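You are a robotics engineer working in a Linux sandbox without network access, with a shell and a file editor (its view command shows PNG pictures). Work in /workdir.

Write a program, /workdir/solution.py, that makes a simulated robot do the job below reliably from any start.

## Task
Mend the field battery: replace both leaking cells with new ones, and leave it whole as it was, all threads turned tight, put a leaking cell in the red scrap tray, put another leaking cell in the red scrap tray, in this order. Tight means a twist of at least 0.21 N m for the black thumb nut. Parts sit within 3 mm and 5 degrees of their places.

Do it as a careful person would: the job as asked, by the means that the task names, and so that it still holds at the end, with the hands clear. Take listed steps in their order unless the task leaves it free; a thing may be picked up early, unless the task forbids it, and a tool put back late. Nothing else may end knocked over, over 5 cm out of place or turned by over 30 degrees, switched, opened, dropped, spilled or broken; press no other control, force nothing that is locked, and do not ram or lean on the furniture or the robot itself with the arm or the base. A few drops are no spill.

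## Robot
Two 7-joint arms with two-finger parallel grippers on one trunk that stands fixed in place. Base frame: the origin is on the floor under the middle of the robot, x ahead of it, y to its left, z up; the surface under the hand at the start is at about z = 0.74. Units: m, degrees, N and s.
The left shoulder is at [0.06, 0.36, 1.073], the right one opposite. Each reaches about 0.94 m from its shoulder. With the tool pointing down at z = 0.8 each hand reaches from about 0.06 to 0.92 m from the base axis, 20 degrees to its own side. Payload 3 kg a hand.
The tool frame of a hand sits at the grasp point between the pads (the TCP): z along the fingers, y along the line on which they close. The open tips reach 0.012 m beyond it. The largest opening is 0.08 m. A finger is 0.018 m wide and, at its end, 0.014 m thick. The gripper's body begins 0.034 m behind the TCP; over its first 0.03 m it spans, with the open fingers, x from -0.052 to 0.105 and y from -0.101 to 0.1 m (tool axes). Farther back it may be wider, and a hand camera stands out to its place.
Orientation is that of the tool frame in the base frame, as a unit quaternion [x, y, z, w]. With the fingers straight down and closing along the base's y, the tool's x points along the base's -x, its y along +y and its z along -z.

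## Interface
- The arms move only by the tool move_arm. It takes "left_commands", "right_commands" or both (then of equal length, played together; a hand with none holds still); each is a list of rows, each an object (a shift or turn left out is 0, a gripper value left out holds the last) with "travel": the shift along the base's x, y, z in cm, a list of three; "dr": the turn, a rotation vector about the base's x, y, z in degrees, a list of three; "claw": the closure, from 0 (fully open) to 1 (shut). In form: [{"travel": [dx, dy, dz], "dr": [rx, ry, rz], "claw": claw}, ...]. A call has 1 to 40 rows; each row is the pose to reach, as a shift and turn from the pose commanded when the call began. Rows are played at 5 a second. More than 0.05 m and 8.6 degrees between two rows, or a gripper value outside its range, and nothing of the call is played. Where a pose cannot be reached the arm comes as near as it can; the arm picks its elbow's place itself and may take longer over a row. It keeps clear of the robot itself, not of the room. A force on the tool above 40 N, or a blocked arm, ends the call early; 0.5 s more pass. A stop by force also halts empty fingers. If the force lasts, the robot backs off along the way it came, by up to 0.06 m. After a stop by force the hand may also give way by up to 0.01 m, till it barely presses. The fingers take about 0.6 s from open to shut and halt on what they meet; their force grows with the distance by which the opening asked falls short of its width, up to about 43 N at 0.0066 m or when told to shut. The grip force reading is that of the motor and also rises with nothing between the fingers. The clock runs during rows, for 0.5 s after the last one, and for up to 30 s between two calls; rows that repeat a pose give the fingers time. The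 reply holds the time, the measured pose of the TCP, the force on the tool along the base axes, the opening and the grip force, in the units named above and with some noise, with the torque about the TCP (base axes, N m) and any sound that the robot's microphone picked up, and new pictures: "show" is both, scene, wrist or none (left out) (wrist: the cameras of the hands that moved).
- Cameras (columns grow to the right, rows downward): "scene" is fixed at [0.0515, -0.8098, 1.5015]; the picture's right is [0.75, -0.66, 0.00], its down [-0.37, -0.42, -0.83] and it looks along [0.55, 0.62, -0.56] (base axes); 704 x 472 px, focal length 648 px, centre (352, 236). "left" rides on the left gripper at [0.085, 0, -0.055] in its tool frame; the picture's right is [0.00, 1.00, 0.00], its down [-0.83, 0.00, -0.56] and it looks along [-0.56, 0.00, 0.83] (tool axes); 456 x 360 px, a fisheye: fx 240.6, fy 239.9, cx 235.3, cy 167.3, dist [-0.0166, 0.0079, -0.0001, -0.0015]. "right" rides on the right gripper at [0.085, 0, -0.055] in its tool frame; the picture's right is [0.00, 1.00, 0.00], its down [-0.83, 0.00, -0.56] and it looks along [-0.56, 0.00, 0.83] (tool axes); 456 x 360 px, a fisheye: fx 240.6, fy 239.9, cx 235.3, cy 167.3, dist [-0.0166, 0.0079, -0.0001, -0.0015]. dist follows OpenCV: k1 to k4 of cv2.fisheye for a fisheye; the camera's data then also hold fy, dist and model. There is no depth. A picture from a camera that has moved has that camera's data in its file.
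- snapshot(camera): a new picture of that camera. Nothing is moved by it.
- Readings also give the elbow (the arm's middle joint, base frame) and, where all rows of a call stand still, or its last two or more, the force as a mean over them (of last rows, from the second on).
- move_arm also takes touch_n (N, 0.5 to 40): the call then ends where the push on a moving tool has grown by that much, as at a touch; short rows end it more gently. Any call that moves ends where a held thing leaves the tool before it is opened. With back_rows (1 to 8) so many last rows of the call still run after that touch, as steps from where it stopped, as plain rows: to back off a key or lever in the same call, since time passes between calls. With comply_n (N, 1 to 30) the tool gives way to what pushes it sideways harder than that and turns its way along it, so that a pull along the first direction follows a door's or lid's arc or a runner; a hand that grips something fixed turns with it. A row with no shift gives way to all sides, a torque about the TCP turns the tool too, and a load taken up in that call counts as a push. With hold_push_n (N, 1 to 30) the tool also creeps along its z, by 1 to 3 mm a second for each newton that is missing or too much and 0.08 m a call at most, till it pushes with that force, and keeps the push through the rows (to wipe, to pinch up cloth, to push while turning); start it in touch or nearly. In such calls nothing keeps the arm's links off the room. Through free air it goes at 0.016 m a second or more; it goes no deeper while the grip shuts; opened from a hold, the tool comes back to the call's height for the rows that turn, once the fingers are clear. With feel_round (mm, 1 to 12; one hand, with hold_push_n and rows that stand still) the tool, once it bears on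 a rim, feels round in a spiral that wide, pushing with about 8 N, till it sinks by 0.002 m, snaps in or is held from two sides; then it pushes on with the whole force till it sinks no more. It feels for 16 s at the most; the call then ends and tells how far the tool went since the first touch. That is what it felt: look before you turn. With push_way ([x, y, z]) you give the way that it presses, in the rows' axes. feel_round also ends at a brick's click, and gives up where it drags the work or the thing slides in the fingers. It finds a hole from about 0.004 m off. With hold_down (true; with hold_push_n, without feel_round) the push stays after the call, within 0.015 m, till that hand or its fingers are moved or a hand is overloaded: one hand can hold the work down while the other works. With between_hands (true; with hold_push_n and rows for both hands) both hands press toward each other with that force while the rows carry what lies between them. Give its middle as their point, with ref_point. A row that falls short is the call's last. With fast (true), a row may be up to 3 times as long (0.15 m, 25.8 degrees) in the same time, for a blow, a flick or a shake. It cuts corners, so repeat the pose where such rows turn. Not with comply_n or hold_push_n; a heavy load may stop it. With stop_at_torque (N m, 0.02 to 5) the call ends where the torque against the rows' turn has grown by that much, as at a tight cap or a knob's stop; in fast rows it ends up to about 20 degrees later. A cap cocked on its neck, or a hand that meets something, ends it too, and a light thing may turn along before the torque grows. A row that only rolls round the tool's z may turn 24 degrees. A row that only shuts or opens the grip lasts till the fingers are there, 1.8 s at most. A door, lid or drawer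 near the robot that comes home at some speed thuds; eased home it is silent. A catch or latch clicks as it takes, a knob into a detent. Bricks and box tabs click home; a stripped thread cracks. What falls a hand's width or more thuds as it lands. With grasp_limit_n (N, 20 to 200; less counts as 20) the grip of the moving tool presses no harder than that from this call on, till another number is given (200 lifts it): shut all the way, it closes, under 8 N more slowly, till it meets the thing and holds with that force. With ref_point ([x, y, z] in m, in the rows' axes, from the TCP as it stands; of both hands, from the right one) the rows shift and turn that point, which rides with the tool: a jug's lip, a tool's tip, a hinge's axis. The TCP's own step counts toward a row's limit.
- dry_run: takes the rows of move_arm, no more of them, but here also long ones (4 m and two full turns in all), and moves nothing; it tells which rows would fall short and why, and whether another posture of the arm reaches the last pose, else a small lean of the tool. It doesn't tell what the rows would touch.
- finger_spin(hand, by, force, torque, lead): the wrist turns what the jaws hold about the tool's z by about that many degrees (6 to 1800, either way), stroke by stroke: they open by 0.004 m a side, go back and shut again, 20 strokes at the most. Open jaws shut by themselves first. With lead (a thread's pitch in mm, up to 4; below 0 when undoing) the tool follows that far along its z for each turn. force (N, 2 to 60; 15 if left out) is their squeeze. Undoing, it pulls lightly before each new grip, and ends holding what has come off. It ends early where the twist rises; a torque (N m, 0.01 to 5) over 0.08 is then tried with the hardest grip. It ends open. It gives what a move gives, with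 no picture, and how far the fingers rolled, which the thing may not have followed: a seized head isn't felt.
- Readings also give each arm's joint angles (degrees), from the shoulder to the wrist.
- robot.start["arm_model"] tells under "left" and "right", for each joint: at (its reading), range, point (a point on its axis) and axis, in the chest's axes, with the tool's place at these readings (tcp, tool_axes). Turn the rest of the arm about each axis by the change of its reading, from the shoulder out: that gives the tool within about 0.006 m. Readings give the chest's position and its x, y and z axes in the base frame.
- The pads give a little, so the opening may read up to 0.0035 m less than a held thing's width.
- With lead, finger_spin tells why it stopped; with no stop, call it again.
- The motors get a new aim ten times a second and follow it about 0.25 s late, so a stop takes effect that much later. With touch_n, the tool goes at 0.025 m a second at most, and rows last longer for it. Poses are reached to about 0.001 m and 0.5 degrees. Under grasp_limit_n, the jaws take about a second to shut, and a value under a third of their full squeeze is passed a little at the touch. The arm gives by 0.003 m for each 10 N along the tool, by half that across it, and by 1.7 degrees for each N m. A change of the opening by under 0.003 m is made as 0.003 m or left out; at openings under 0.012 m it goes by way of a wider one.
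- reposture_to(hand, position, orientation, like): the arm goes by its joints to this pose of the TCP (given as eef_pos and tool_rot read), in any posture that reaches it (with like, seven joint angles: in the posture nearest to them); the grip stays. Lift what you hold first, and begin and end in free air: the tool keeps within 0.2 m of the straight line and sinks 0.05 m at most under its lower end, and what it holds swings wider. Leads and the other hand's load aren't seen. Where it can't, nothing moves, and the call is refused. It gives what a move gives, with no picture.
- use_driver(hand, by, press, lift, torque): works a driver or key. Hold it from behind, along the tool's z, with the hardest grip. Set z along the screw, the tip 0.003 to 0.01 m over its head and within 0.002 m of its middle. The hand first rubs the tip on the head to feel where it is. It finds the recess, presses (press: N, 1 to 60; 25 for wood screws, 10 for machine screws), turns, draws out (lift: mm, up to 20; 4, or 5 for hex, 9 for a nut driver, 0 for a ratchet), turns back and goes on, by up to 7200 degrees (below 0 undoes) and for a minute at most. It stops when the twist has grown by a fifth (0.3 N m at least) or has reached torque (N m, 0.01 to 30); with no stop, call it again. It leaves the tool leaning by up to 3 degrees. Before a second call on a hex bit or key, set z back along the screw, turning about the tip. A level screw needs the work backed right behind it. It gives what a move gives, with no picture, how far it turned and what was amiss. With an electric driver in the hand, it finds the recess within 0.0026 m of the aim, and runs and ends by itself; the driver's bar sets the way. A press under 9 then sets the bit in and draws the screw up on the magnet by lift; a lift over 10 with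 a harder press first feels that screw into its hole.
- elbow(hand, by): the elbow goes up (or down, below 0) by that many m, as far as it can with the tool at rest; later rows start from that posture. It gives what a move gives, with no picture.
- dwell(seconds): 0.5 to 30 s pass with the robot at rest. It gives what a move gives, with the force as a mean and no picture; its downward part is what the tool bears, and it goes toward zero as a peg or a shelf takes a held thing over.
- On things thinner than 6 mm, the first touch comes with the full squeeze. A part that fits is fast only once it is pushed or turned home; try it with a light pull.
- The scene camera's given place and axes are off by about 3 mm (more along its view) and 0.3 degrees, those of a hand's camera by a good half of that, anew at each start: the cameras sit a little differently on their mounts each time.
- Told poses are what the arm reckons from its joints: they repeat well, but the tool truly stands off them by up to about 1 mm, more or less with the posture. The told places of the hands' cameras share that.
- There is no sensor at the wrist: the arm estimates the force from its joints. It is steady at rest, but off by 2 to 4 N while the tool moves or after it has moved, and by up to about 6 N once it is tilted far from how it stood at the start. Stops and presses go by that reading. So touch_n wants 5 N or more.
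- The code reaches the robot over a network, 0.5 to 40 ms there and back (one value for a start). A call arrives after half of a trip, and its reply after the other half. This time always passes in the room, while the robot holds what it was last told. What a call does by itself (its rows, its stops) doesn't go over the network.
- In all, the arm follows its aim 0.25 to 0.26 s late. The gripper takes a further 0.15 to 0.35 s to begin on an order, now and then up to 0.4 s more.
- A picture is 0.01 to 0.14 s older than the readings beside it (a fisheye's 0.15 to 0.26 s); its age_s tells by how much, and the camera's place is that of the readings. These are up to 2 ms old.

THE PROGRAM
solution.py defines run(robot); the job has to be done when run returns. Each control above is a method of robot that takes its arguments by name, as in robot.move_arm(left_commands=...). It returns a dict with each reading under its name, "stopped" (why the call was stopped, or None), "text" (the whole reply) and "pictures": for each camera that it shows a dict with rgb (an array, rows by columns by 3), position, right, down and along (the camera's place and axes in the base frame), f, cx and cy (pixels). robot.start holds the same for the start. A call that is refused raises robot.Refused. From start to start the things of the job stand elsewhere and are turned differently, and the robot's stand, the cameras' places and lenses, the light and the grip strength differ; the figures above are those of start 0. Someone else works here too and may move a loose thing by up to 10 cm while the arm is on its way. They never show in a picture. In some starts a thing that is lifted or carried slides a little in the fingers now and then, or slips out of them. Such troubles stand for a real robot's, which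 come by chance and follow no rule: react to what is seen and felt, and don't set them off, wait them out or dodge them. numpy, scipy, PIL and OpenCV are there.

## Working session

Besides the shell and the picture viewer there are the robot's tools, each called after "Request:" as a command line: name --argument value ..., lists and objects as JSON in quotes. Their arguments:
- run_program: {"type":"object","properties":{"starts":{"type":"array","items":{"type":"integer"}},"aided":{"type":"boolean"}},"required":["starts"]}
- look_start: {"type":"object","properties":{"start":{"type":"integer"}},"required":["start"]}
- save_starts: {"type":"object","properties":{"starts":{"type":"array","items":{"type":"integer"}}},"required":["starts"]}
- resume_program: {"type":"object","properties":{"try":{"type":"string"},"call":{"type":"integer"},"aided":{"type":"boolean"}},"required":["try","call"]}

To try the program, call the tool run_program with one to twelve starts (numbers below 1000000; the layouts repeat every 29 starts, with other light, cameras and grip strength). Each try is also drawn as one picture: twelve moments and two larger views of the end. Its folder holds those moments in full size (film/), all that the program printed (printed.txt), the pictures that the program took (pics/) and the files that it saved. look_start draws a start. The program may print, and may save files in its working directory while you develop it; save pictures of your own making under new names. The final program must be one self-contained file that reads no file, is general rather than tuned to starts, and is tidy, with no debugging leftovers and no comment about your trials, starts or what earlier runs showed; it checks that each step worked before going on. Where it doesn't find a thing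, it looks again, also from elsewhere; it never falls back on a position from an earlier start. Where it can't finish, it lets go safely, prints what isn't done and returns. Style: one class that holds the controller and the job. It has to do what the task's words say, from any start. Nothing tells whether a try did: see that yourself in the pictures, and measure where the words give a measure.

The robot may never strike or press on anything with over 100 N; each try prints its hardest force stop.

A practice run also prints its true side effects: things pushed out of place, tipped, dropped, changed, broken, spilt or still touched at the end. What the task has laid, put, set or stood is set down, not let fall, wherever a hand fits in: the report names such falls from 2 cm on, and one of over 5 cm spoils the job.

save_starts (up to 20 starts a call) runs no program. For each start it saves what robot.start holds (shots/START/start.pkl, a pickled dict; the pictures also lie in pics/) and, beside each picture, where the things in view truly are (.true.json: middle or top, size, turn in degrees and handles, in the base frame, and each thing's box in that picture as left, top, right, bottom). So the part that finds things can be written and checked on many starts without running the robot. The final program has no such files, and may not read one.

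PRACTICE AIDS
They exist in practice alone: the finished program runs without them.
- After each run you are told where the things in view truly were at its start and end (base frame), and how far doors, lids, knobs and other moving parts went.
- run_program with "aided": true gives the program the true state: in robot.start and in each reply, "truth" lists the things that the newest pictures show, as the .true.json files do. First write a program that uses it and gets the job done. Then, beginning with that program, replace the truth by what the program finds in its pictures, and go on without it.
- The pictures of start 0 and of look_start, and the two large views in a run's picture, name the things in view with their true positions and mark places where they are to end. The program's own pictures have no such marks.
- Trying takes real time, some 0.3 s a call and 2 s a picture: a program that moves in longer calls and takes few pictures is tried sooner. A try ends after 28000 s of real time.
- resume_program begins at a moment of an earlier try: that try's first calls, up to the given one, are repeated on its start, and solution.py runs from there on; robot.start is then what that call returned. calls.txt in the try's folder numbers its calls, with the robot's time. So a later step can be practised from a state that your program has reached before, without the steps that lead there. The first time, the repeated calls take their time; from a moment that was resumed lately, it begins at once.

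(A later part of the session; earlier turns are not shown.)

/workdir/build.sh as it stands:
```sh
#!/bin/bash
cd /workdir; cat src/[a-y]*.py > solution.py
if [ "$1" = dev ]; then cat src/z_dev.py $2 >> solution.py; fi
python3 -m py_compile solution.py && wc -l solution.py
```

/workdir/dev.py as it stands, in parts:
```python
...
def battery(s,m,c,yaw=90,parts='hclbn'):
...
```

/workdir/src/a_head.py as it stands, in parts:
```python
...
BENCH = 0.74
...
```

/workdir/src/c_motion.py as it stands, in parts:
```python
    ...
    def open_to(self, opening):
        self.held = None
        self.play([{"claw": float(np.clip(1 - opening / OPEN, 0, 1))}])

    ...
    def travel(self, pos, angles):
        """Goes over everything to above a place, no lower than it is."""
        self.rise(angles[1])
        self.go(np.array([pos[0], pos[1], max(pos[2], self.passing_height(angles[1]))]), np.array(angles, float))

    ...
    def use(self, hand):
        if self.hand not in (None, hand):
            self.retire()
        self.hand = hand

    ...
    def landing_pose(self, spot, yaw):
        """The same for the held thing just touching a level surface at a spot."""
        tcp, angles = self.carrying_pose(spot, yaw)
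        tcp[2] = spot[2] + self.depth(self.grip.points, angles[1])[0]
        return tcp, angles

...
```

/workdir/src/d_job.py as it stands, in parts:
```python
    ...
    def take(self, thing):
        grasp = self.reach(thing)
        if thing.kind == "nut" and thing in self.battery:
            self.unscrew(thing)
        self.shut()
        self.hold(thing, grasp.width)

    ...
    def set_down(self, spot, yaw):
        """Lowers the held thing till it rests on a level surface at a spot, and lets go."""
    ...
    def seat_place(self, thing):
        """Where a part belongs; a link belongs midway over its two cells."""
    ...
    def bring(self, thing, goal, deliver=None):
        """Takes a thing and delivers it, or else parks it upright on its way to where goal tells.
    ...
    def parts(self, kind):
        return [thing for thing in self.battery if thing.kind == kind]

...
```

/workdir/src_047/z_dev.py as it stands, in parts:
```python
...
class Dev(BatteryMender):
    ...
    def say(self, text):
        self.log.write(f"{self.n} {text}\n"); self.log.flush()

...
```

Request:
run_program --starts '[95,96,97,98,99,100,101,102,103,104,105,116]'

```text
start 95: the program ran to its end; ended at 1018 s after 659 calls; force stops 0; side effects: none; picture: runs/058_start95/film.png
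truly, at the start (base frame, m): blue dry cell middle [0.685, 0.115, 0.778], turned -90.0 degrees; blue dry cell middle [0.685, 0.069, 0.778], turned -90.0 degrees; blue dry cell middle [0.789, -0.228, 0.77], turned -92.0 degrees; blue dry cell middle [0.631, -0.26, 0.776], turned -119.0 degrees; blue dry cell middle [0.685, -0.069, 0.778], turned -90.0 degrees; blue dry cell middle [0.685, -0.115, 0.778], turned -90.0 degrees; yellow cell link middle [0.685, 0.092, 0.819], turned -90.0 degrees; yellow cell link middle [0.685, 0.0, 0.819], turned -90.0 degrees; yellow cell link middle [0.685, -0.092, 0.819], turned -90.0 degrees; clamp bar middle [0.685, 0.0, 0.82], turned -90.0 degrees; black thumb nut middle [0.685, 0.16, 0.833], turned -90.0 degrees; black thumb nut middle [0.685, -0.16, 0.833], turned -90.0 degrees; leaking cell middle [0.685, 0.023, 0.778], turned -90.0 degrees; leaking cell middle [0.685, -0.023, 0.778], turned -90.0 degrees; cells scrap top [0.597, 0.308, 0.744], turned -65.0 degrees; spare cell block middle [0.615, -0.288, 0.755], turned -119.0 degrees
truly, at the end (base frame, m): blue dry cell middle [0.685, 0.117, 0.778], turned -90.0 degrees; blue dry cell middle [0.685, 0.071, 0.778], turned -90.0 degrees; blue dry cell middle [0.685, 0.025, 0.778], turned -91.0 degrees; blue dry cell middle [0.685, -0.021, 0.778], turned -103.0 degrees; blue dry cell middle [0.685, -0.067, 0.778], turned -90.0 degrees; blue dry cell middle [0.685, -0.113, 0.778], turned -90.0 degrees; yellow cell link middle [0.685, 0.093, 0.819], turned -90.0 degrees; yellow cell link middle [0.685, 0.002, 0.819], turned -89.0 degrees; yellow cell link middle [0.684, -0.09, 0.819], turned -90.0 degrees; clamp bar middle [0.685, 0.002, 0.82], turned -90.0 degrees;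 black thumb nut middle [0.686, 0.162, 0.833], turned 17.0 degrees; black thumb nut middle [0.685, -0.158, 0.833], turned 120.0 degrees; leaking cell middle [0.586, 0.334, 0.774], turned -131.0 degrees; leaking cell middle [0.607, 0.284, 0.774], turned -122.0 degrees; cells scrap top [0.597, 0.308, 0.744], turned -65.0 degrees; red scrap tray middle [0.597, 0.308, 0.76], turned -65.0 degrees
Trouble: the nut slipped out of the fingers.
A nut is tight at 0.46 N m.
A nut is tight at 0.55 N m.
The battery is mended, both cells are in the tray.

start 96: the program ran to its end; ended at 1081 s after 714 calls; force stops 0; side effects: none; picture: runs/058_start96/film.png
truly, at the start (base frame, m): blue dry cell middle [0.585, 0.115, 0.778], turned -90.0 degrees; blue dry cell middle [0.585, 0.069, 0.778], turned -90.0 degrees; blue dry cell middle [0.716, -0.344, 0.77], turned 138.0 degrees; blue dry cell middle [0.688, -0.192, 0.776], turned -107.0 degrees; blue dry cell middle [0.585, -0.069, 0.778], turned -90.0 degrees; blue dry cell middle [0.585, -0.115, 0.778], turned -90.0 degrees; yellow cell link middle [0.585, 0.092, 0.819], turned -90.0 degrees; yellow cell link middle [0.585, 0.0, 0.819], turned -90.0 degrees; yellow cell link middle [0.585, -0.092, 0.819], turned -90.0 degrees; clamp bar middle [0.585, 0.0, 0.82], turned -90.0 degrees; black thumb nut middle [0.585, 0.16, 0.833], turned -90.0 degrees; black thumb nut middle [0.585, -0.16, 0.833], turned -90.0 degrees; leaking cell middle [0.585, 0.023, 0.778], turned -90.0 degrees; leaking cell middle [0.585, -0.023, 0.778], turned -90.0 degrees; cells scrap top [0.71, 0.235, 0.744], turned -102.0 degrees; red scrap tray middle [0.71, 0.235, 0.76], turned -102.0 degrees
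truly, at the end (base frame, m): blue dry cell middle [0.584, 0.115, 0.778], turned -90.0 degrees; blue dry cell middle [0.584, 0.069, 0.778], turned -90.0 degrees; blue dry cell middle [0.584, 0.023, 0.778], turned -26.0 degrees; blue dry cell middle [0.584, -0.023, 0.778], turned -62.0 degrees; blue dry cell middle [0.584, -0.069, 0.778], turned -90.0 degrees; blue dry cell middle [0.584, -0.115, 0.778], turned -90.0 degrees; yellow cell link middle [0.585, 0.091, 0.819], turned -90.0 degrees; yellow cell link middle [0.585, 0.0, 0.819], turned -90.0 degrees; yellow cell link middle [0.584, -0.092, 0.819], turned -90.0 degrees; clamp bar middle [0.585, 0.0, 0.82], turned -90.0 degrees; black thumb nut middle [0.584, 0.16, 0.833], turned 99.0 degrees; black thumb nut middle [0.584, -0.16, 0.833], turned 46.0 degrees; leaking cell middle [0.716, 0.262, 0.774], turned -94.0 degrees; leaking cell middle [0.705, 0.211, 0.774], turned -90.0 degrees; cells scrap top [0.71, 0.235, 0.744], turned -102.0 degrees
Trouble: the new cell slipped out of the fingers.
Trouble: the new cell is not where it was.
A nut is tight at 0.39 N m.
A nut is tight at 0.48 N m.
The battery is mended, both cells are in the tray.

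start 97: the program ran to its end; ended at 918 s after 609 calls; force stops 0; side effects: none; picture: runs/058_start97/film.png
truly, at the start (base frame, m): blue dry cell middle [0.585, 0.115, 0.778], turned -90.0 degrees; blue dry cell middle [0.585, 0.069, 0.778], turned -90.0 degrees; blue dry cell middle [0.642, -0.245, 0.77], turned 51.0 degrees; blue dry cell middle [0.502, -0.235, 0.776], turned -87.0 degrees; blue dry cell middle [0.585, -0.069, 0.778], turned -90.0 degrees; yellow cell link middle [0.585, 0.092, 0.819], turned -90.0 degrees; yellow cell link middle [0.585, 0.0, 0.819], turned -90.0 degrees; yellow cell link middle [0.585, -0.092, 0.819], turned -90.0 degrees; clamp bar middle [0.585, 0.0, 0.82], turned -90.0 degrees; black thumb nut middle [0.585, 0.16, 0.833], turned -90.0 degrees; black thumb nut middle [0.585, -0.16, 0.833], turned -90.0 degrees; leaking cell middle [0.585, 0.023, 0.778], turned -90.0 degrees; leaking cell middle [0.585, -0.023, 0.778], turned -90.0 degrees; cells scrap top [0.715, 0.246, 0.744], turned -113.0 degrees; red scrap tray middle [0.715, 0.246, 0.76], turned -113.0 degrees; spare cell block middle [0.503, -0.267, 0.755], turned -87.0 degrees
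truly, at the end (base frame, m): blue dry cell middle [0.585, 0.115, 0.778], turned -90.0 degrees; blue dry cell middle [0.584, 0.069, 0.778], turned -90.0 degrees; blue dry cell middle [0.585, 0.023, 0.778], turned 51.0 degrees; blue dry cell middle [0.584, -0.023, 0.778], turned -88.0 degrees; blue dry cell middle [0.584, -0.069, 0.778], turned -90.0 degrees; blue dry cell middle [0.584, -0.115, 0.778], turned -90.0 degrees; yellow cell link middle [0.585, 0.092, 0.819], turned -90.0 degrees; yellow cell link middle [0.584, 0.001, 0.819], turned -90.0 degrees; yellow cell link middle [0.584, -0.092, 0.819], turned -90.0 degrees; clamp bar middle [0.585, 0.001, 0.82], turned -90.0 degrees; black thumb nut middle [0.585, 0.161, 0.833], turned 117.0 degrees; black thumb nut middle [0.583, -0.159, 0.833], turned 61.0 degrees; leaking cell middle [0.727, 0.272, 0.774], turned -89.0 degrees; leaking cell middle [0.707, 0.221, 0.774], turned -90.0 degrees; cells scrap top [0.715, 0.246, 0.744], turned -113.0 degrees; spare cell block middle [0.503, -0.267, 0.755], turned -87.0 degrees
A nut is tight at 0.34 N m.
A nut is tight at 0.54 N m.
The battery is mended, both cells are in the tray.

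start 98: the program ran to its end; ended at 915 s after 621 calls; force stops 0; side effects: none; picture: runs/058_start98/film.png
truly, at the start (base frame, m): blue dry cell middle [0.685, 0.065, 0.778], turned -90.0 degrees; blue dry cell middle [0.685, 0.019, 0.778], turned -90.0 degrees; blue dry cell middle [0.774, -0.191, 0.77], turned 28.0 degrees; blue dry cell middle [0.613, -0.311, 0.776], turned -117.0 degrees; blue dry cell middle [0.685, -0.119, 0.778], turned -90.0 degrees; blue dry cell middle [0.685, -0.165, 0.778], turned -90.0 degrees; yellow cell link middle [0.685, 0.042, 0.819], turned -90.0 degrees; yellow cell link middle [0.685, -0.05, 0.819], turned -90.0 degrees; yellow cell link middle [0.685, -0.142, 0.819], turned -90.0 degrees; clamp bar middle [0.685, -0.05, 0.82], turned -90.0 degrees; black thumb nut middle [0.685, 0.11, 0.833], turned -90.0 degrees; black thumb nut middle [0.685, -0.21, 0.833], turned -90.0 degrees; leaking cell middle [0.685, -0.027, 0.778], turned -90.0 degrees; leaking cell middle [0.685, -0.073, 0.778], turned -90.0 degrees; cells scrap top [0.563, 0.15, 0.744], turned -74.0 degrees; red scrap tray middle [0.563, 0.15, 0.76], turned -74.0 degrees
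truly, at the end (base frame, m): blue dry cell middle [0.685, 0.066, 0.778], turned -90.0 degrees; blue dry cell middle [0.685, 0.02, 0.778], turned -90.0 degrees; blue dry cell middle [0.685, -0.026, 0.778], turned -17.0 degrees; blue dry cell middle [0.685, -0.072, 0.778], turned -102.0 degrees; blue dry cell middle [0.684, -0.118, 0.778], turned -90.0 degrees; blue dry cell middle [0.684, -0.164, 0.778], turned -90.0 degrees; yellow cell link middle [0.684, 0.043, 0.819], turned -90.0 degrees; yellow cell link middle [0.685, -0.049, 0.819], turned -90.0 degrees; yellow cell link middle [0.683, -0.141, 0.819], turned -90.0 degrees; clamp bar middle [0.684, -0.05, 0.82], turned -90.0 degrees; black thumb nut middle [0.686, 0.111, 0.833], turned 23.0 degrees; black thumb nut middle [0.684, -0.209, 0.833], turned 123.0 degrees; leaking cell middle [0.556, 0.178, 0.774], turned -105.0 degrees; leaking cell middle [0.571, 0.127, 0.774], turned -29.0 degrees; cells scrap top [0.563, 0.15, 0.744], turned -74.0 degrees; spare cell block middle [0.599, -0.34, 0.755], turned -117.0 degrees
A nut is tight at 0.52 N m.
A nut is tight at 0.51 N m.
The battery is mended, both cells are in the tray.

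start 99: the program ran to its end; ended at 904 s after 607 calls; force stops 0; side effects: none; picture: runs/058_start99/film.png
truly, at the start (base frame, m): blue dry cell middle [0.635, 0.115, 0.778], turned -90.0 degrees; blue dry cell middle [0.635, 0.069, 0.778], turned -90.0 degrees; blue dry cell middle [0.507, -0.171, 0.77], turned -25.0 degrees; blue dry cell middle [0.765, -0.155, 0.776], turned -101.0 degrees; blue dry cell middle [0.635, -0.069, 0.778], turned -90.0 degrees; blue dry cell middle [0.635, -0.115, 0.778], turned -90.0 degrees; yellow cell link middle [0.635, 0.092, 0.819], turned -90.0 degrees; yellow cell link middle [0.635, 0.0, 0.819], turned -90.0 degrees; yellow cell link middle [0.635, -0.092, 0.819], turned -90.0 degrees; clamp bar middle [0.635, 0.0, 0.82], turned -90.0 degrees; black thumb nut middle [0.635, 0.16, 0.833], turned -90.0 degrees; black thumb nut middle [0.635, -0.16, 0.833], turned -90.0 degrees; leaking cell middle [0.635, 0.023, 0.778], turned -90.0 degrees; leaking cell middle [0.635, -0.023, 0.778], turned -90.0 degrees; cells scrap top [0.695, 0.313, 0.744], turned -90.0 degrees; red scrap tray middle [0.695, 0.313, 0.76], turned -90.0 degrees
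truly, at the end (base frame, m): blue dry cell middle [0.634, 0.115, 0.778], turned -90.0 degrees; blue dry cell middle [0.634, 0.069, 0.778], turned -90.0 degrees; blue dry cell middle [0.634, 0.023, 0.778], turned 6.0 degrees; blue dry cell middle [0.635, -0.023, 0.778], turned -71.0 degrees; blue dry cell middle [0.634, -0.069, 0.778], turned -90.0 degrees; blue dry cell middle [0.634, -0.115, 0.778], turned -90.0 degrees; yellow cell link middle [0.635, 0.092, 0.819], turned -90.0 degrees; yellow cell link middle [0.635, 0.0, 0.819], turned -90.0 degrees; yellow cell link middle [0.635, -0.092, 0.819], turned -90.0 degrees; clamp bar middle [0.635, 0.0, 0.82], turned -90.0 degrees; black thumb nut middle [0.634, 0.16, 0.833], turned 121.0 degrees; black thumb nut middle [0.634, -0.16, 0.833], turned 90.0 degrees; leaking cell middle [0.694, 0.341, 0.774], turned -90.0 degrees; leaking cell middle [0.695, 0.288, 0.774], turned -75.0 degrees; cells scrap top [0.695, 0.313, 0.744], turned -90.0 degrees; red scrap tray middle [0.695, 0.313, 0.76], turned -90.0 degrees
A nut is tight at 0.37 N m.
A nut is tight at 0.40 N m.
The battery is mended, both cells are in the tray.

start 100: the program ran to its end; ended at 920 s after 610 calls; force stops 0; side effects: none; picture: runs/058_start100/film.png
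truly, at the start (base frame, m): blue dry cell middle [0.635, 0.065, 0.778], turned -90.0 degrees; blue dry cell middle [0.635, 0.019, 0.778], turned -90.0 degrees; blue dry cell middle [0.696, -0.325, 0.77], turned 10.0 degrees; blue dry cell middle [0.543, -0.251, 0.776], turned -102.0 degrees; blue dry cell middle [0.635, -0.119, 0.778], turned -90.0 degrees; blue dry cell middle [0.635, -0.165, 0.778], turned -90.0 degrees; yellow cell link middle [0.635, 0.042, 0.819], turned -90.0 degrees; yellow cell link middle [0.635, -0.05, 0.819], turned -90.0 degrees; yellow cell link middle [0.635, -0.142, 0.819], turned -90.0 degrees; clamp bar middle [0.635, -0.05, 0.82], turned -90.0 degrees; black thumb nut middle [0.635, 0.11, 0.833], turned -90.0 degrees; black thumb nut middle [0.635, -0.21, 0.833], turned -90.0 degrees; leaking cell middle [0.635, -0.027, 0.778], turned -90.0 degrees; leaking cell middle [0.635, -0.073, 0.778], turned -90.0 degrees; cells scrap top [0.621, 0.265, 0.744], turned -111.0 degrees; red scrap tray middle [0.621, 0.265, 0.76], turned -111.0 degrees
truly, at the end (base frame, m): blue dry cell middle [0.634, 0.065, 0.778], turned -90.0 degrees; blue dry cell middle [0.634, 0.019, 0.778], turned -90.0 degrees; blue dry cell middle [0.634, -0.027, 0.778], turned 25.0 degrees; blue dry cell middle [0.634, -0.073, 0.778], turned -87.0 degrees; blue dry cell middle [0.633, -0.119, 0.778], turned -90.0 degrees; blue dry cell middle [0.633, -0.165, 0.778], turned -90.0 degrees; yellow cell link middle [0.634, 0.042, 0.819], turned -90.0 degrees; yellow cell link middle [0.634, -0.05, 0.819], turned -90.0 degrees; yellow cell link middle [0.633, -0.142, 0.819], turned -90.0 degrees; clamp bar middle [0.633, -0.05, 0.82], turned -90.0 degrees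; black thumb nut middle [0.635, 0.11, 0.833], turned 35.0 degrees; black thumb nut middle [0.633, -0.21, 0.833], turned 120.0 degrees; leaking cell middle [0.631, 0.292, 0.774], turned -94.0 degrees; leaking cell middle [0.61, 0.244, 0.774], turned -60.0 degrees; cells scrap top [0.621, 0.265, 0.744], turned -111.0 degrees; spare cell block middle [0.537, -0.282, 0.755], turned -102.0 degrees
A nut is tight at 0.52 N m.
A nut is tight at 0.41 N m.
The battery is mended, both cells are in the tray.

start 101: the program ran to its end; ended at 1029 s after 656 calls; force stops 0; side effects: none; picture: runs/058_start101/film.png
truly, at the start (base frame, m): blue dry cell middle [0.635, 0.065, 0.778], turned -90.0 degrees; blue dry cell middle [0.635, 0.019, 0.778], turned -90.0 degrees; blue dry cell middle [0.528, -0.039, 0.77], turned -172.0 degrees; blue dry cell middle [0.616, -0.342, 0.776], turned -91.0 degrees; blue dry cell middle [0.635, -0.119, 0.778], turned -90.0 degrees; blue dry cell middle [0.635, -0.165, 0.778], turned -90.0 degrees; yellow cell link middle [0.635, 0.042, 0.819], turned -90.0 degrees; yellow cell link middle [0.635, -0.05, 0.819], turned -90.0 degrees; yellow cell link middle [0.635, -0.142, 0.819], turned -90.0 degrees; clamp bar middle [0.635, -0.05, 0.82], turned -90.0 degrees; black thumb nut middle [0.635, 0.11, 0.833], turned -90.0 degrees; black thumb nut middle [0.635, -0.21, 0.833], turned -90.0 degrees; leaking cell middle [0.635, -0.027, 0.778], turned -90.0 degrees; leaking cell middle [0.635, -0.073, 0.778], turned -90.0 degrees; cells scrap top [0.638, 0.237, 0.744], turned -97.0 degrees; cell holder middle [0.635, -0.05, 0.789], turned -90.0 degrees
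truly, at the end (base frame, m): blue dry cell middle [0.634, 0.066, 0.778], turned -91.0 degrees; blue dry cell middle [0.633, 0.02, 0.778], turned -91.0 degrees; blue dry cell middle [0.632, -0.026, 0.778], turned -102.0 degrees; blue dry cell middle [0.632, -0.072, 0.778], turned -92.0 degrees; blue dry cell middle [0.631, -0.118, 0.778], turned -91.0 degrees; blue dry cell middle [0.631, -0.163, 0.778], turned -91.0 degrees; yellow cell link middle [0.633, 0.043, 0.819], turned -91.0 degrees; yellow cell link middle [0.632, -0.049, 0.819], turned -91.0 degrees; yellow cell link middle [0.63, -0.14, 0.819], turned -91.0 degrees; clamp bar middle [0.632, -0.048, 0.82], turned -91.0 degrees; black thumb nut middle [0.635, 0.112, 0.833], turned -167.0 degrees; black thumb nut middle [0.63, -0.208, 0.833], turned 131.0 degrees; leaking cell middle [0.641, 0.265, 0.774], turned -89.0 degrees; leaking cell middle [0.634, 0.209, 0.774], turned -105.0 degrees; cells scrap top [0.638, 0.237, 0.744], turned -97.0 degrees; spare cell block middle [0.615, -0.373, 0.755], turned -91.0 degrees
Trouble: the new cell slipped out of the fingers.
A nut is tight at 0.60 N m.
A nut is tight at 0.61 N m.
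The battery is mended, both cells are in the tray.

start 102: the program ran to its end; ended at 1163 s after 763 calls; force stops 0; side effects: none; picture: runs/058_start102/film.png
truly, at the start (base frame, m): blue dry cell middle [0.685, 0.065, 0.778], turned -90.0 degrees; blue dry cell middle [0.685, 0.019, 0.778], turned -90.0 degrees; blue dry cell middle [0.765, -0.135, 0.77], turned 30.0 degrees; blue dry cell middle [0.79, -0.337, 0.776], turned -102.0 degrees; blue dry cell middle [0.685, -0.119, 0.778], turned -90.0 degrees; blue dry cell middle [0.685, -0.165, 0.778], turned -90.0 degrees; yellow cell link middle [0.685, 0.042, 0.819], turned -90.0 degrees; yellow cell link middle [0.685, -0.05, 0.819], turned -90.0 degrees; yellow cell link middle [0.685, -0.142, 0.819], turned -90.0 degrees; clamp bar middle [0.685, -0.05, 0.82], turned -90.0 degrees; black thumb nut middle [0.685, 0.11, 0.833], turned -90.0 degrees; black thumb nut middle [0.685, -0.21, 0.833], turned -90.0 degrees; leaking cell middle [0.685, -0.027, 0.778], turned -90.0 degrees; leaking cell middle [0.685, -0.073, 0.778], turned -90.0 degrees; cells scrap top [0.728, 0.282, 0.744], turned -91.0 degrees; red scrap tray middle [0.728, 0.282, 0.76], turned -91.0 degrees
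truly, at the end (base frame, m): blue dry cell middle [0.683, 0.065, 0.778], turned -90.0 degrees; blue dry cell middle [0.683, 0.019, 0.778], turned -90.0 degrees; blue dry cell middle [0.683, -0.027, 0.778], turned -60.0 degrees; blue dry cell middle [0.683, -0.073, 0.778], turned -72.0 degrees; blue dry cell middle [0.683, -0.119, 0.778], turned -90.0 degrees; blue dry cell middle [0.683, -0.165, 0.778], turned -90.0 degrees; yellow cell link middle [0.683, 0.042, 0.819], turned -90.0 degrees; yellow cell link middle [0.682, -0.049, 0.819], turned -90.0 degrees; yellow cell link middle [0.682, -0.141, 0.819], turned -90.0 degrees; clamp bar middle [0.683, -0.05, 0.82], turned -90.0 degrees; black thumb nut middle [0.684, 0.111, 0.833], turned 37.0 degrees; black thumb nut middle [0.683, -0.209, 0.833], turned 109.0 degrees; leaking cell middle [0.725, 0.258, 0.774], turned -135.0 degrees; leaking cell middle [0.728, 0.312, 0.774], turned -122.0 degrees; cells scrap top [0.728, 0.282, 0.744], turned -91.0 degrees
Trouble: the leaking cell slipped out of the fingers.
Trouble: the bar slipped out of the fingers.
Trouble: the bar slipped out of the fingers.
A nut is tight at 0.36 N m.
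A nut is tight at 0.53 N m.
Trouble: the leaking cell slipped out of the fingers.
The battery is mended, both cells are in the tray.

start 103: the program ran to its end; ended at 941 s after 608 calls; force stops 1, the hardest at 40 N; side effects: none; picture: runs/058_start103/film.png
truly, at the start (base frame, m): blue dry cell middle [0.635, 0.065, 0.778], turned -90.0 degrees; blue dry cell middle [0.635, 0.019, 0.778], turned -90.0 degrees; blue dry cell middle [0.543, -0.006, 0.77], turned -130.0 degrees; blue dry cell middle [0.785, -0.23, 0.776], turned -128.0 degrees; blue dry cell middle [0.635, -0.119, 0.778], turned -90.0 degrees; blue dry cell middle [0.635, -0.165, 0.778], turned -90.0 degrees; yellow cell link middle [0.635, 0.042, 0.819], turned -90.0 degrees; yellow cell link middle [0.635, -0.05, 0.819], turned -90.0 degrees; yellow cell link middle [0.635, -0.142, 0.819], turned -90.0 degrees; clamp bar middle [0.635, -0.05, 0.82], turned -90.0 degrees; black thumb nut middle [0.635, 0.11, 0.833], turned -90.0 degrees; black thumb nut middle [0.635, -0.21, 0.833], turned -90.0 degrees; leaking cell middle [0.635, -0.027, 0.778], turned -90.0 degrees; leaking cell middle [0.635, -0.073, 0.778], turned -90.0 degrees; cells scrap top [0.507, 0.199, 0.744], turned -111.0 degrees; red scrap tray middle [0.507, 0.199, 0.76], turned -111.0 degrees
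truly, at the end (base frame, m): blue dry cell middle [0.635, 0.065, 0.778], turned -90.0 degrees; blue dry cell middle [0.635, 0.019, 0.778], turned -90.0 degrees; blue dry cell middle [0.634, -0.027, 0.778], turned -41.0 degrees; blue dry cell middle [0.635, -0.073, 0.778], turned -100.0 degrees; blue dry cell middle [0.634, -0.119, 0.778], turned -90.0 degrees; blue dry cell middle [0.634, -0.165, 0.778], turned -90.0 degrees; yellow cell link middle [0.635, 0.042, 0.819], turned -91.0 degrees; yellow cell link middle [0.634, -0.05, 0.819], turned -90.0 degrees; yellow cell link middle [0.633, -0.142, 0.819], turned -90.0 degrees; clamp bar middle [0.634, -0.05, 0.82], turned -90.0 degrees; black thumb nut middle [0.635, 0.11, 0.833], turned 82.0 degrees; black thumb nut middle [0.634, -0.21, 0.833], turned 123.0 degrees; leaking cell middle [0.517, 0.226, 0.774], turned -89.0 degrees; leaking cell middle [0.499, 0.175, 0.774], turned -76.0 degrees; cells scrap top [0.507, 0.199, 0.744], turned -111.0 degrees; red scrap tray middle [0.507, 0.199, 0.76], turned -111.0 degrees
A nut is tight at 0.48 N m.
A nut is tight at 0.55 N m.
The battery is mended, both cells are in the tray.

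start 104: the program ran to its end; ended at 934 s after 614 calls; force stops 0; side effects: none; picture: runs/058_start104/film.png
truly, at the start (base frame, m): blue dry cell middle [0.635, 0.215, 0.778], turned -90.0 degrees; blue dry cell middle [0.635, 0.169, 0.778], turned -90.0 degrees; blue dry cell middle [0.597, -0.296, 0.77], turned 168.0 degrees; blue dry cell middle [0.756, -0.108, 0.776], turned -56.0 degrees; blue dry cell middle [0.635, 0.031, 0.778], turned -90.0 degrees; blue dry cell middle [0.635, -0.015, 0.778], turned -90.0 degrees; yellow cell link middle [0.635, 0.192, 0.819], turned -90.0 degrees; yellow cell link middle [0.635, 0.1, 0.819], turned -90.0 degrees; yellow cell link middle [0.635, 0.008, 0.819], turned -90.0 degrees; clamp bar middle [0.635, 0.1, 0.82], turned -90.0 degrees; black thumb nut middle [0.635, 0.26, 0.833], turned -90.0 degrees; black thumb nut middle [0.635, -0.06, 0.833], turned -90.0 degrees; leaking cell middle [0.635, 0.123, 0.778], turned -90.0 degrees; leaking cell middle [0.635, 0.077, 0.778], turned -90.0 degrees; cells scrap top [0.678, 0.381, 0.744], turned -92.0 degrees; cell holder middle [0.635, 0.1, 0.789], turned -90.0 degrees
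truly, at the end (base frame, m): blue dry cell middle [0.635, 0.215, 0.778], turned -90.0 degrees; blue dry cell middle [0.635, 0.169, 0.778], turned -90.0 degrees; blue dry cell middle [0.635, 0.123, 0.778], turned 137.0 degrees; blue dry cell middle [0.635, 0.077, 0.778], turned -86.0 degrees; blue dry cell middle [0.634, 0.031, 0.778], turned -90.0 degrees; blue dry cell middle [0.634, -0.015, 0.778], turned -90.0 degrees; yellow cell link middle [0.636, 0.192, 0.819], turned -91.0 degrees; yellow cell link middle [0.635, 0.1, 0.819], turned -91.0 degrees; yellow cell link middle [0.634, 0.008, 0.819], turned -91.0 degrees; clamp bar middle [0.635, 0.1, 0.82], turned -90.0 degrees; black thumb nut middle [0.636, 0.26, 0.833], turned 107.0 degrees; black thumb nut middle [0.634, -0.06, 0.833], turned 44.0 degrees; leaking cell middle [0.68, 0.41, 0.774], turned -89.0 degrees; leaking cell middle [0.675, 0.355, 0.774], turned -74.0 degrees; cells scrap top [0.678, 0.381, 0.744], turned -92.0 degrees; red scrap tray middle [0.678, 0.381, 0.76], turned -92.0 degrees
A nut is tight at 0.42 N m.
A nut is tight at 0.46 N m.
The battery is mended, both cells are in the tray.

start 105: the program ran to its end; ended at 999 s after 663 calls; force stops 0; side effects: none; picture: runs/058_start105/film.png
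truly, at the start (base frame, m): blue dry cell middle [0.685, 0.115, 0.778], turned -90.0 degrees; blue dry cell middle [0.685, 0.069, 0.778], turned -90.0 degrees; blue dry cell middle [0.785, -0.277, 0.77], turned 135.0 degrees; blue dry cell middle [0.632, -0.272, 0.776], turned -84.0 degrees; blue dry cell middle [0.685, -0.069, 0.778], turned -90.0 degrees; blue dry cell middle [0.685, -0.115, 0.778], turned -90.0 degrees; yellow cell link middle [0.685, 0.092, 0.819], turned -90.0 degrees; yellow cell link middle [0.685, 0.0, 0.819], turned -90.0 degrees; yellow cell link middle [0.685, -0.092, 0.819], turned -90.0 degrees; clamp bar middle [0.685, 0.0, 0.82], turned -90.0 degrees; black thumb nut middle [0.685, 0.16, 0.833], turned -90.0 degrees; black thumb nut middle [0.685, -0.16, 0.833], turned -90.0 degrees; leaking cell middle [0.685, 0.023, 0.778], turned -90.0 degrees; leaking cell middle [0.685, -0.023, 0.778], turned -90.0 degrees; cells scrap top [0.583, 0.291, 0.744], turned -114.0 degrees; spare cell block middle [0.636, -0.304, 0.755], turned -84.0 degrees
truly, at the end (base frame, m): blue dry cell middle [0.684, 0.116, 0.778], turned -90.0 degrees; blue dry cell middle [0.684, 0.07, 0.778], turned -90.0 degrees; blue dry cell middle [0.684, 0.024, 0.778], turned 105.0 degrees; blue dry cell middle [0.684, -0.023, 0.778], turned -83.0 degrees; blue dry cell middle [0.684, -0.068, 0.778], turned -90.0 degrees; blue dry cell middle [0.684, -0.114, 0.778], turned -90.0 degrees; yellow cell link middle [0.684, 0.093, 0.819], turned -90.0 degrees; yellow cell link middle [0.683, 0.0, 0.819], turned -90.0 degrees; yellow cell link middle [0.683, -0.091, 0.819], turned -91.0 degrees; clamp bar middle [0.684, 0.001, 0.82], turned -90.0 degrees; black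 thumb nut middle [0.685, 0.161, 0.833], turned -164.0 degrees; black thumb nut middle [0.684, -0.159, 0.833], turned 103.0 degrees; leaking cell middle [0.593, 0.318, 0.774], turned -169.0 degrees; leaking cell middle [0.571, 0.267, 0.774], turned -105.0 degrees; cells scrap top [0.583, 0.291, 0.744], turned -114.0 degrees; red scrap tray middle [0.583, 0.291, 0.76], turned -114.0 degrees
Trouble: the leaking cell slipped out of the fingers.
A nut is tight at 0.51 N m.
A nut is tight at 0.62 N m.
The battery is mended, both cells are in the tray.

start 116: the program ran to its end; ended at 932 s after 632 calls; force stops 0; side effects: none; picture: runs/058_start116/film.png
truly, at the start (base frame, m): blue dry cell middle [0.685, 0.015, 0.778], turned -90.0 degrees; blue dry cell middle [0.685, -0.031, 0.778], turned -90.0 degrees; blue dry cell middle [0.593, -0.238, 0.77], turned 37.0 degrees; blue dry cell middle [0.781, -0.253, 0.776], turned -74.0 degrees; blue dry cell middle [0.685, -0.169, 0.778], turned -90.0 degrees; blue dry cell middle [0.685, -0.215, 0.778], turned -90.0 degrees; yellow cell link middle [0.685, -0.008, 0.819], turned -90.0 degrees; yellow cell link middle [0.685, -0.1, 0.819], turned -90.0 degrees; yellow cell link middle [0.685, -0.192, 0.819], turned -90.0 degrees; clamp bar middle [0.685, -0.1, 0.82], turned -90.0 degrees; black thumb nut middle [0.685, 0.06, 0.833], turned -90.0 degrees; black thumb nut middle [0.685, -0.26, 0.833], turned -90.0 degrees; leaking cell middle [0.685, -0.077, 0.778], turned -90.0 degrees; leaking cell middle [0.685, -0.123, 0.778], turned -90.0 degrees; cells scrap top [0.665, 0.204, 0.744], turned -123.0 degrees; red scrap tray middle [0.665, 0.204, 0.76], turned -123.0 degrees
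truly, at the end (base frame, m): blue dry cell middle [0.685, 0.016, 0.778], turned -90.0 degrees; blue dry cell middle [0.685, -0.03, 0.778], turned -90.0 degrees; blue dry cell middle [0.685, -0.077, 0.778], turned 76.0 degrees; blue dry cell middle [0.685, -0.123, 0.778], turned -43.0 degrees; blue dry cell middle [0.685, -0.168, 0.778], turned -90.0 degrees; blue dry cell middle [0.685, -0.214, 0.778], turned -90.0 degrees; yellow cell link middle [0.685, -0.008, 0.819], turned -90.0 degrees; yellow cell link middle [0.684, -0.1, 0.819], turned -90.0 degrees; yellow cell link middle [0.684, -0.191, 0.819], turned -90.0 degrees; clamp bar middle [0.684, -0.099, 0.82], turned -90.0 degrees; black thumb nut middle [0.685, 0.061, 0.833], turned 23.0 degrees; black thumb nut middle [0.685, -0.259, 0.833], turned 144.0 degrees; leaking cell middle [0.679, 0.228, 0.774], turned -103.0 degrees; leaking cell middle [0.648, 0.184, 0.774], turned -120.0 degrees; cells scrap top [0.665, 0.204, 0.744], turned -123.0 degrees
A nut is tight at 0.51 N m.
A nut is tight at 0.45 N m.
The battery is mended, both cells are in the tray.
```

```bash
cd /workdir; cp solution.py solution_058.py; cp -r src src_058; cat pol2.py; cat pol3.py; python3 pol2.py 058
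```

```text
# python3 pol2.py RUNPREFIX : of each start, the last picture from low over the battery's middle in which no link covers the two middle cells
import glob,cv2,json,sys,numpy as np
ims=[]
for d in sorted(glob.glob(f'/workdir/runs/{sys.argv[1]}_start*')):
    F=sorted([f for f in glob.glob(d+'/pics/*.png') if not f.split('/')[-1].startswith('000')],key=lambda f:int(f.split('/')[-1].split('_')[0]))
    P=np.array([json.load(open(f[:-4]+'.json'))['position'] for f in F])
    def hsv(f,box): return cv2.cvtColor(cv2.imread(f)[box],cv2.COLOR_BGR2HSV).astype(int)
    def blue(f):
        h=hsv(f,np.s_[60:260,200:270]); return np.mean((h[...,0]>95)&(h[...,0]<125)&(h[...,1]>170))
    K=[k for k in range(len(F)) if .878<P[k,2]<.892 and blue(F[k])>.03]
    print(d[-2:],len(F),[(k,round(P[k,2],3)) for k in K][-6:])
import glob,cv2,json,sys,numpy as np
# python3 pol3.py RUN start:index ...
ims=[]
for a in sys.argv[2:]:
    s,k=a.split(':'); d=f'/workdir/runs/{sys.argv[1]}_start{s}'
    F=sorted([f for f in glob.glob(d+'/pics/*.png') if not f.split('/')[-1].startswith('000')],key=lambda f:int(f.split('/')[-1].split('_')[0]))
    im=cv2.imread(F[int(k)])[20:330,120:350]; cv2.putText(im,a,(3,14),0,.45,(0,255,255),1); ims.append(im)
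while len(ims)%6: ims.append(ims[0]*0)
cv2.imwrite('/workdir/v/a.png',np.vstack([np.hstack(ims[i:i+6]) for i in range(0,len(ims),6)]))
00 99 [(44, np.float64(0.879)), (47, np.float64(0.887)), (48, np.float64(0.885)), (53, np.float64(0.885)), (54, np.float64(0.884)), (59, np.float64(0.889))]
01 111 [(44, np.float64(0.88)), (47, np.float64(0.886)), (48, np.float64(0.886)), (64, np.float64(0.885)), (65, np.float64(0.886)), (70, np.float64(0.889))]
02 144 [(55, np.float64(0.88)), (58, np.float64(0.885)), (64, np.float64(0.886)), (65, np.float64(0.886)), (70, np.float64(0.889))]
03 98 [(44, np.float64(0.879)), (47, np.float64(0.887)), (48, np.float64(0.886)), (53, np.float64(0.886)), (54, np.float64(0.886)), (59, np.float64(0.887))]
04 100 [(44, np.float64(0.879)), (47, np.float64(0.884)), (53, np.float64(0.886)), (54, np.float64(0.886))]
05 112 [(58, np.float64(0.885)), (64, np.float64(0.884)), (65, np.float64(0.884))]
16 108 [(52, np.float64(0.88)), (55, np.float64(0.885)), (63, np.float64(0.884)), (64, np.float64(0.884)), (69, np.float64(0.89))]
95 111 [(55, np.float64(0.881)), (58, np.float64(0.886)), (59, np.float64(0.885)), (60, np.float64(0.886)), (65, np.float64(0.886)), (66, np.float64(0.886))]
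96 126 [(72, np.float64(0.88)), (74, np.float64(0.882)), (80, np.float64(0.883)), (81, np.float64(0.885)), (82, np.float64(0.886)), (87, np.float64(0.888))]
97 99 [(44, np.float64(0.881)), (47, np.float64(0.885)), (48, np.float64(0.885)), (53, np.float64(0.885)), (54, np.float64(0.885))]
98 101 [(44, np.float64(0.879)), (47, np.float64(0.886)), (48, np.float64(0.886)), (54, np.float64(0.884)), (55, np.float64(0.886)), (60, np.float64(0.889))]
99 98 [(44, np.float64(0.88)), (47, np.float64(0.884)), (48, np.float64(0.883)), (53, np.float64(0.884)), (54, np.float64(0.885)), (59, np.float64(0.889))]
```

```bash
cd /workdir; python3 pol3.py 058 95:66 96:82 97:54 98:55 99:54 100:54 101:65 102:65 103:54 104:54 105:65 116:64
```

```text
(no output)
```

View /workdir/v/a.png

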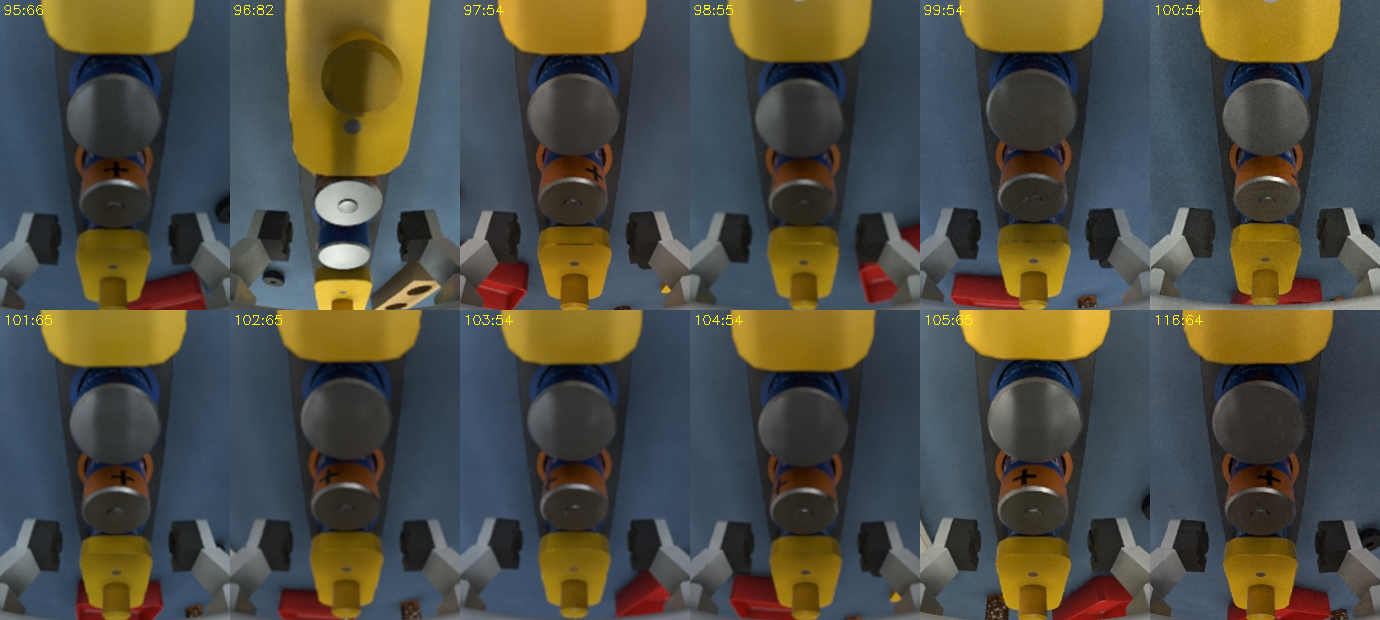

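```bash
cd /workdir; cat > x_lost.py <<'E'


class Lost(Dev):
    def mend(self, spares):
        leaking = self.parts("leaking cell")
        for part in self.parts("nut") + self.parts("bar") + [l for l in self.parts("link") if abs(l.seat) < .01]:
            self.bring(part, lambda: self.seat_place(part))
        for cell in leaking:
            self.bring(cell, lambda: self.tray.pos)
        for k, cell in enumerate(leaking):
            pos, rot = cell.pos, cell.rot
            self.use("left")
            self.take(cell)
            if k == 0:
                self.travel((.2, .55, .92), (0, 0, 0))
                self.open_to(.06)
            else:
                spot = np.array([self.battery[0].pos[0] - .2, .63, BENCH])
                self.travel(*self.landing_pose(spot, 0))
                self.set_down(spot, 0)
            cell.pos, cell.rot, cell.astray = pos, rot, False


def run(robot):
    Lost(robot).run()
E
./build.sh dev x_lost.py
```

```text
1743 solution.py
```

Request:
run_program --starts '[87]' --aided true

```text
start 87: the program ran to its end; ended at 475 s after 290 calls; force stops 0; side effects: cells leaky1 on the floor; cells leaky1 was dropped, not set down; leaking cell was let fall 84 cm into its place; picture: runs/059_start87/film.png
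truly, at the start (base frame, m): blue dry cell middle [0.685, 0.015, 0.778], turned -90.0 degrees; blue dry cell middle [0.685, -0.031, 0.778], turned -90.0 degrees; blue dry cell middle [0.593, -0.238, 0.77], turned 37.0 degrees; blue dry cell middle [0.781, -0.253, 0.776], turned -74.0 degrees; blue dry cell middle [0.685, -0.169, 0.778], turned -90.0 degrees; blue dry cell middle [0.685, -0.215, 0.778], turned -90.0 degrees; yellow cell link middle [0.685, -0.008, 0.819], turned -90.0 degrees; yellow cell link middle [0.685, -0.1, 0.819], turned -90.0 degrees; yellow cell link middle [0.685, -0.192, 0.819], turned -90.0 degrees; clamp bar middle [0.685, -0.1, 0.82], turned -90.0 degrees; black thumb nut middle [0.685, 0.06, 0.833], turned -90.0 degrees; black thumb nut middle [0.685, -0.26, 0.833], turned -90.0 degrees; leaking cell middle [0.685, -0.077, 0.778], turned -90.0 degrees; leaking cell middle [0.685, -0.123, 0.778], turned -90.0 degrees; cells scrap top [0.665, 0.204, 0.744], turned -123.0 degrees; cell holder middle [0.685, -0.1, 0.789], turned -90.0 degrees
truly, at the end (base frame, m): blue dry cell middle [0.685, 0.015, 0.778], turned -90.0 degrees; blue dry cell middle [0.685, -0.031, 0.778], turned -90.0 degrees; blue dry cell middle [0.593, -0.238, 0.77], turned 37.0 degrees; blue dry cell middle [0.781, -0.253, 0.776], turned -74.0 degrees; blue dry cell middle [0.685, -0.169, 0.778], turned -90.0 degrees; blue dry cell middle [0.685, -0.215, 0.778], turned -90.0 degrees; yellow cell link middle [0.685, -0.008, 0.819], turned -90.0 degrees; yellow cell link middle [0.512, -0.385, 0.758], turned -90.0 degrees; yellow cell link middle [0.685, -0.192, 0.819], turned -90.0 degrees; clamp bar middle [0.497, -0.096, 0.746], turned -90.0 degrees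; black thumb nut middle [0.578, 0.033, 0.748], turned -101.0 degrees; black thumb nut middle [0.591, -0.336, 0.748], turned -148.0 degrees; leaking cell middle [0.495, 0.434, 0.77], turned -75.0 degrees; leaking cell middle [0.288, 0.467, 0.017], turned 18.0 degrees; cells scrap top [0.665, 0.204, 0.744], turned -123.0 degrees
Giving up: the leaking cell does not come to rest where it should.
Not done: mend the battery; put a leaking cell in the tray; put another leaking cell in the tray.
t 475.2 cpu 34
```

```bash
cd /workdir; ./build.sh; cmp solution.py solution_058.py; grep -E "search|recover|!!| scrap" runs/059_start87/log.txt | tail -42 | cut -c1-130
```

```text
1599 solution.py
13 search holder True 0.57 [0.6847, -0.1002, 0.74] up 1.00  2.3s
13 search tray True 0.72 [0.6625, 0.2019, 0.76] up 1.00 err [-2.5, -2.1, 0.0] tilt 0 0.4s
13 search new cell True 0.69 [0.5933, -0.2375, 0.7706] up 1.00 err [0.3, 0.5, 0.6] tilt 0 1.3s
13 search new cell True 0.59 [0.7807, -0.2527, 0.7741] up -1.00 err [-0.3, 0.3, -1.9] tilt 180 0.8s
```

```bash
cd /workdir; sed -i 's/self.battery\[0\].pos\[0\] - .2, .63, BENCH/self.battery[0].pos[0] + .08, self.battery[0].pos[1] + .62, BENCH/' x_lost.py; ./build.sh dev x_lost.py
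```

```text
1743 solution.py
```

Request:
run_program --starts '[87]' --aided true

```text
start 87: the program ran to its end; ended at 433 s after 264 calls; force stops 0; side effects: none; picture: runs/060_start87/film.png
truly, at the start (base frame, m): blue dry cell middle [0.685, 0.015, 0.778], turned -90.0 degrees; blue dry cell middle [0.685, -0.031, 0.778], turned -90.0 degrees; blue dry cell middle [0.593, -0.238, 0.77], turned 37.0 degrees; blue dry cell middle [0.781, -0.253, 0.776], turned -74.0 degrees; blue dry cell middle [0.685, -0.169, 0.778], turned -90.0 degrees; blue dry cell middle [0.685, -0.215, 0.778], turned -90.0 degrees; yellow cell link middle [0.685, -0.008, 0.819], turned -90.0 degrees; yellow cell link middle [0.685, -0.1, 0.819], turned -90.0 degrees; yellow cell link middle [0.685, -0.192, 0.819], turned -90.0 degrees; clamp bar middle [0.685, -0.1, 0.82], turned -90.0 degrees; black thumb nut middle [0.685, 0.06, 0.833], turned -90.0 degrees; black thumb nut middle [0.685, -0.26, 0.833], turned -90.0 degrees; leaking cell middle [0.685, -0.077, 0.778], turned -90.0 degrees; leaking cell middle [0.685, -0.123, 0.778], turned -90.0 degrees; cells scrap top [0.665, 0.204, 0.744], turned -123.0 degrees; cell holder middle [0.685, -0.1, 0.789], turned -90.0 degrees
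truly, at the end (base frame, m): blue dry cell middle [0.685, 0.015, 0.778], turned -90.0 degrees; blue dry cell middle [0.685, -0.031, 0.778], turned -90.0 degrees; blue dry cell middle [0.593, -0.238, 0.77], turned 37.0 degrees; blue dry cell middle [0.781, -0.253, 0.776], turned -74.0 degrees; blue dry cell middle [0.684, -0.169, 0.778], turned -90.0 degrees; blue dry cell middle [0.684, -0.215, 0.778], turned -90.0 degrees; yellow cell link middle [0.685, -0.008, 0.819], turned -90.0 degrees; yellow cell link middle [0.512, -0.384, 0.758], turned -89.0 degrees; yellow cell link middle [0.684, -0.192, 0.819], turned -90.0 degrees; clamp bar middle [0.497, -0.096, 0.746], turned -91.0 degrees; black thumb nut middle [0.576, 0.032, 0.748], turned -99.0 degrees; black thumb nut middle [0.593, -0.336, 0.748], turned -150.0 degrees; leaking cell middle [0.544, 0.289, 0.77], turned -90.0 degrees; leaking cell middle [0.449, 0.233, 0.757], turned 36.0 degrees; cells scrap top [0.665, 0.204, 0.744], turned -123.0 degrees
Giving up: the leaking cell slipped out of the fingers.
Not done: mend the battery; put a leaking cell in the tray; put another leaking cell in the tray.
t 432.9 cpu 35
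```

```bash
cd /workdir; ./build.sh; cmp solution.py solution_058.py; grep -E "search|recover|!!| scrap" runs/060_start87/log.txt | tail -n +5 | cut -c1-130 | head -50
```

```text
1599 solution.py
```

```bash
cd /workdir; python3 - <<'E'
s=open('x_lost.py').read()
i=s.index("        for k, cell in enumerate(leaking):"); j=s.index("def run(robot)")
s=s[:i]+'''        spot = np.array([self.battery[0].pos[0] + .08, self.battery[0].pos[1] + .62, BENCH])
        def drop():
            self.travel((.2, .55, .92), (0, 0, 0))
            self.open_to(.06)
        def far():
            self.travel(*self.landing_pose(spot, 0))
            self.set_down(spot, 0)
        places = [(cell.pos, cell.rot) for cell in leaking]
        self.bring(leaking[1], lambda: self.tray.pos, far)
        self.bring(leaking[0], lambda: self.tray.pos, drop)
        for cell, (pos, rot) in zip(leaking, places):
            cell.pos, cell.rot, cell.astray = pos, rot, False
        self.say("search ---- harness done")


'''+s[j:]
open('x_lost.py','w').write(s)
E
./build.sh dev x_lost.py
```

```text
1744 solution.py
```

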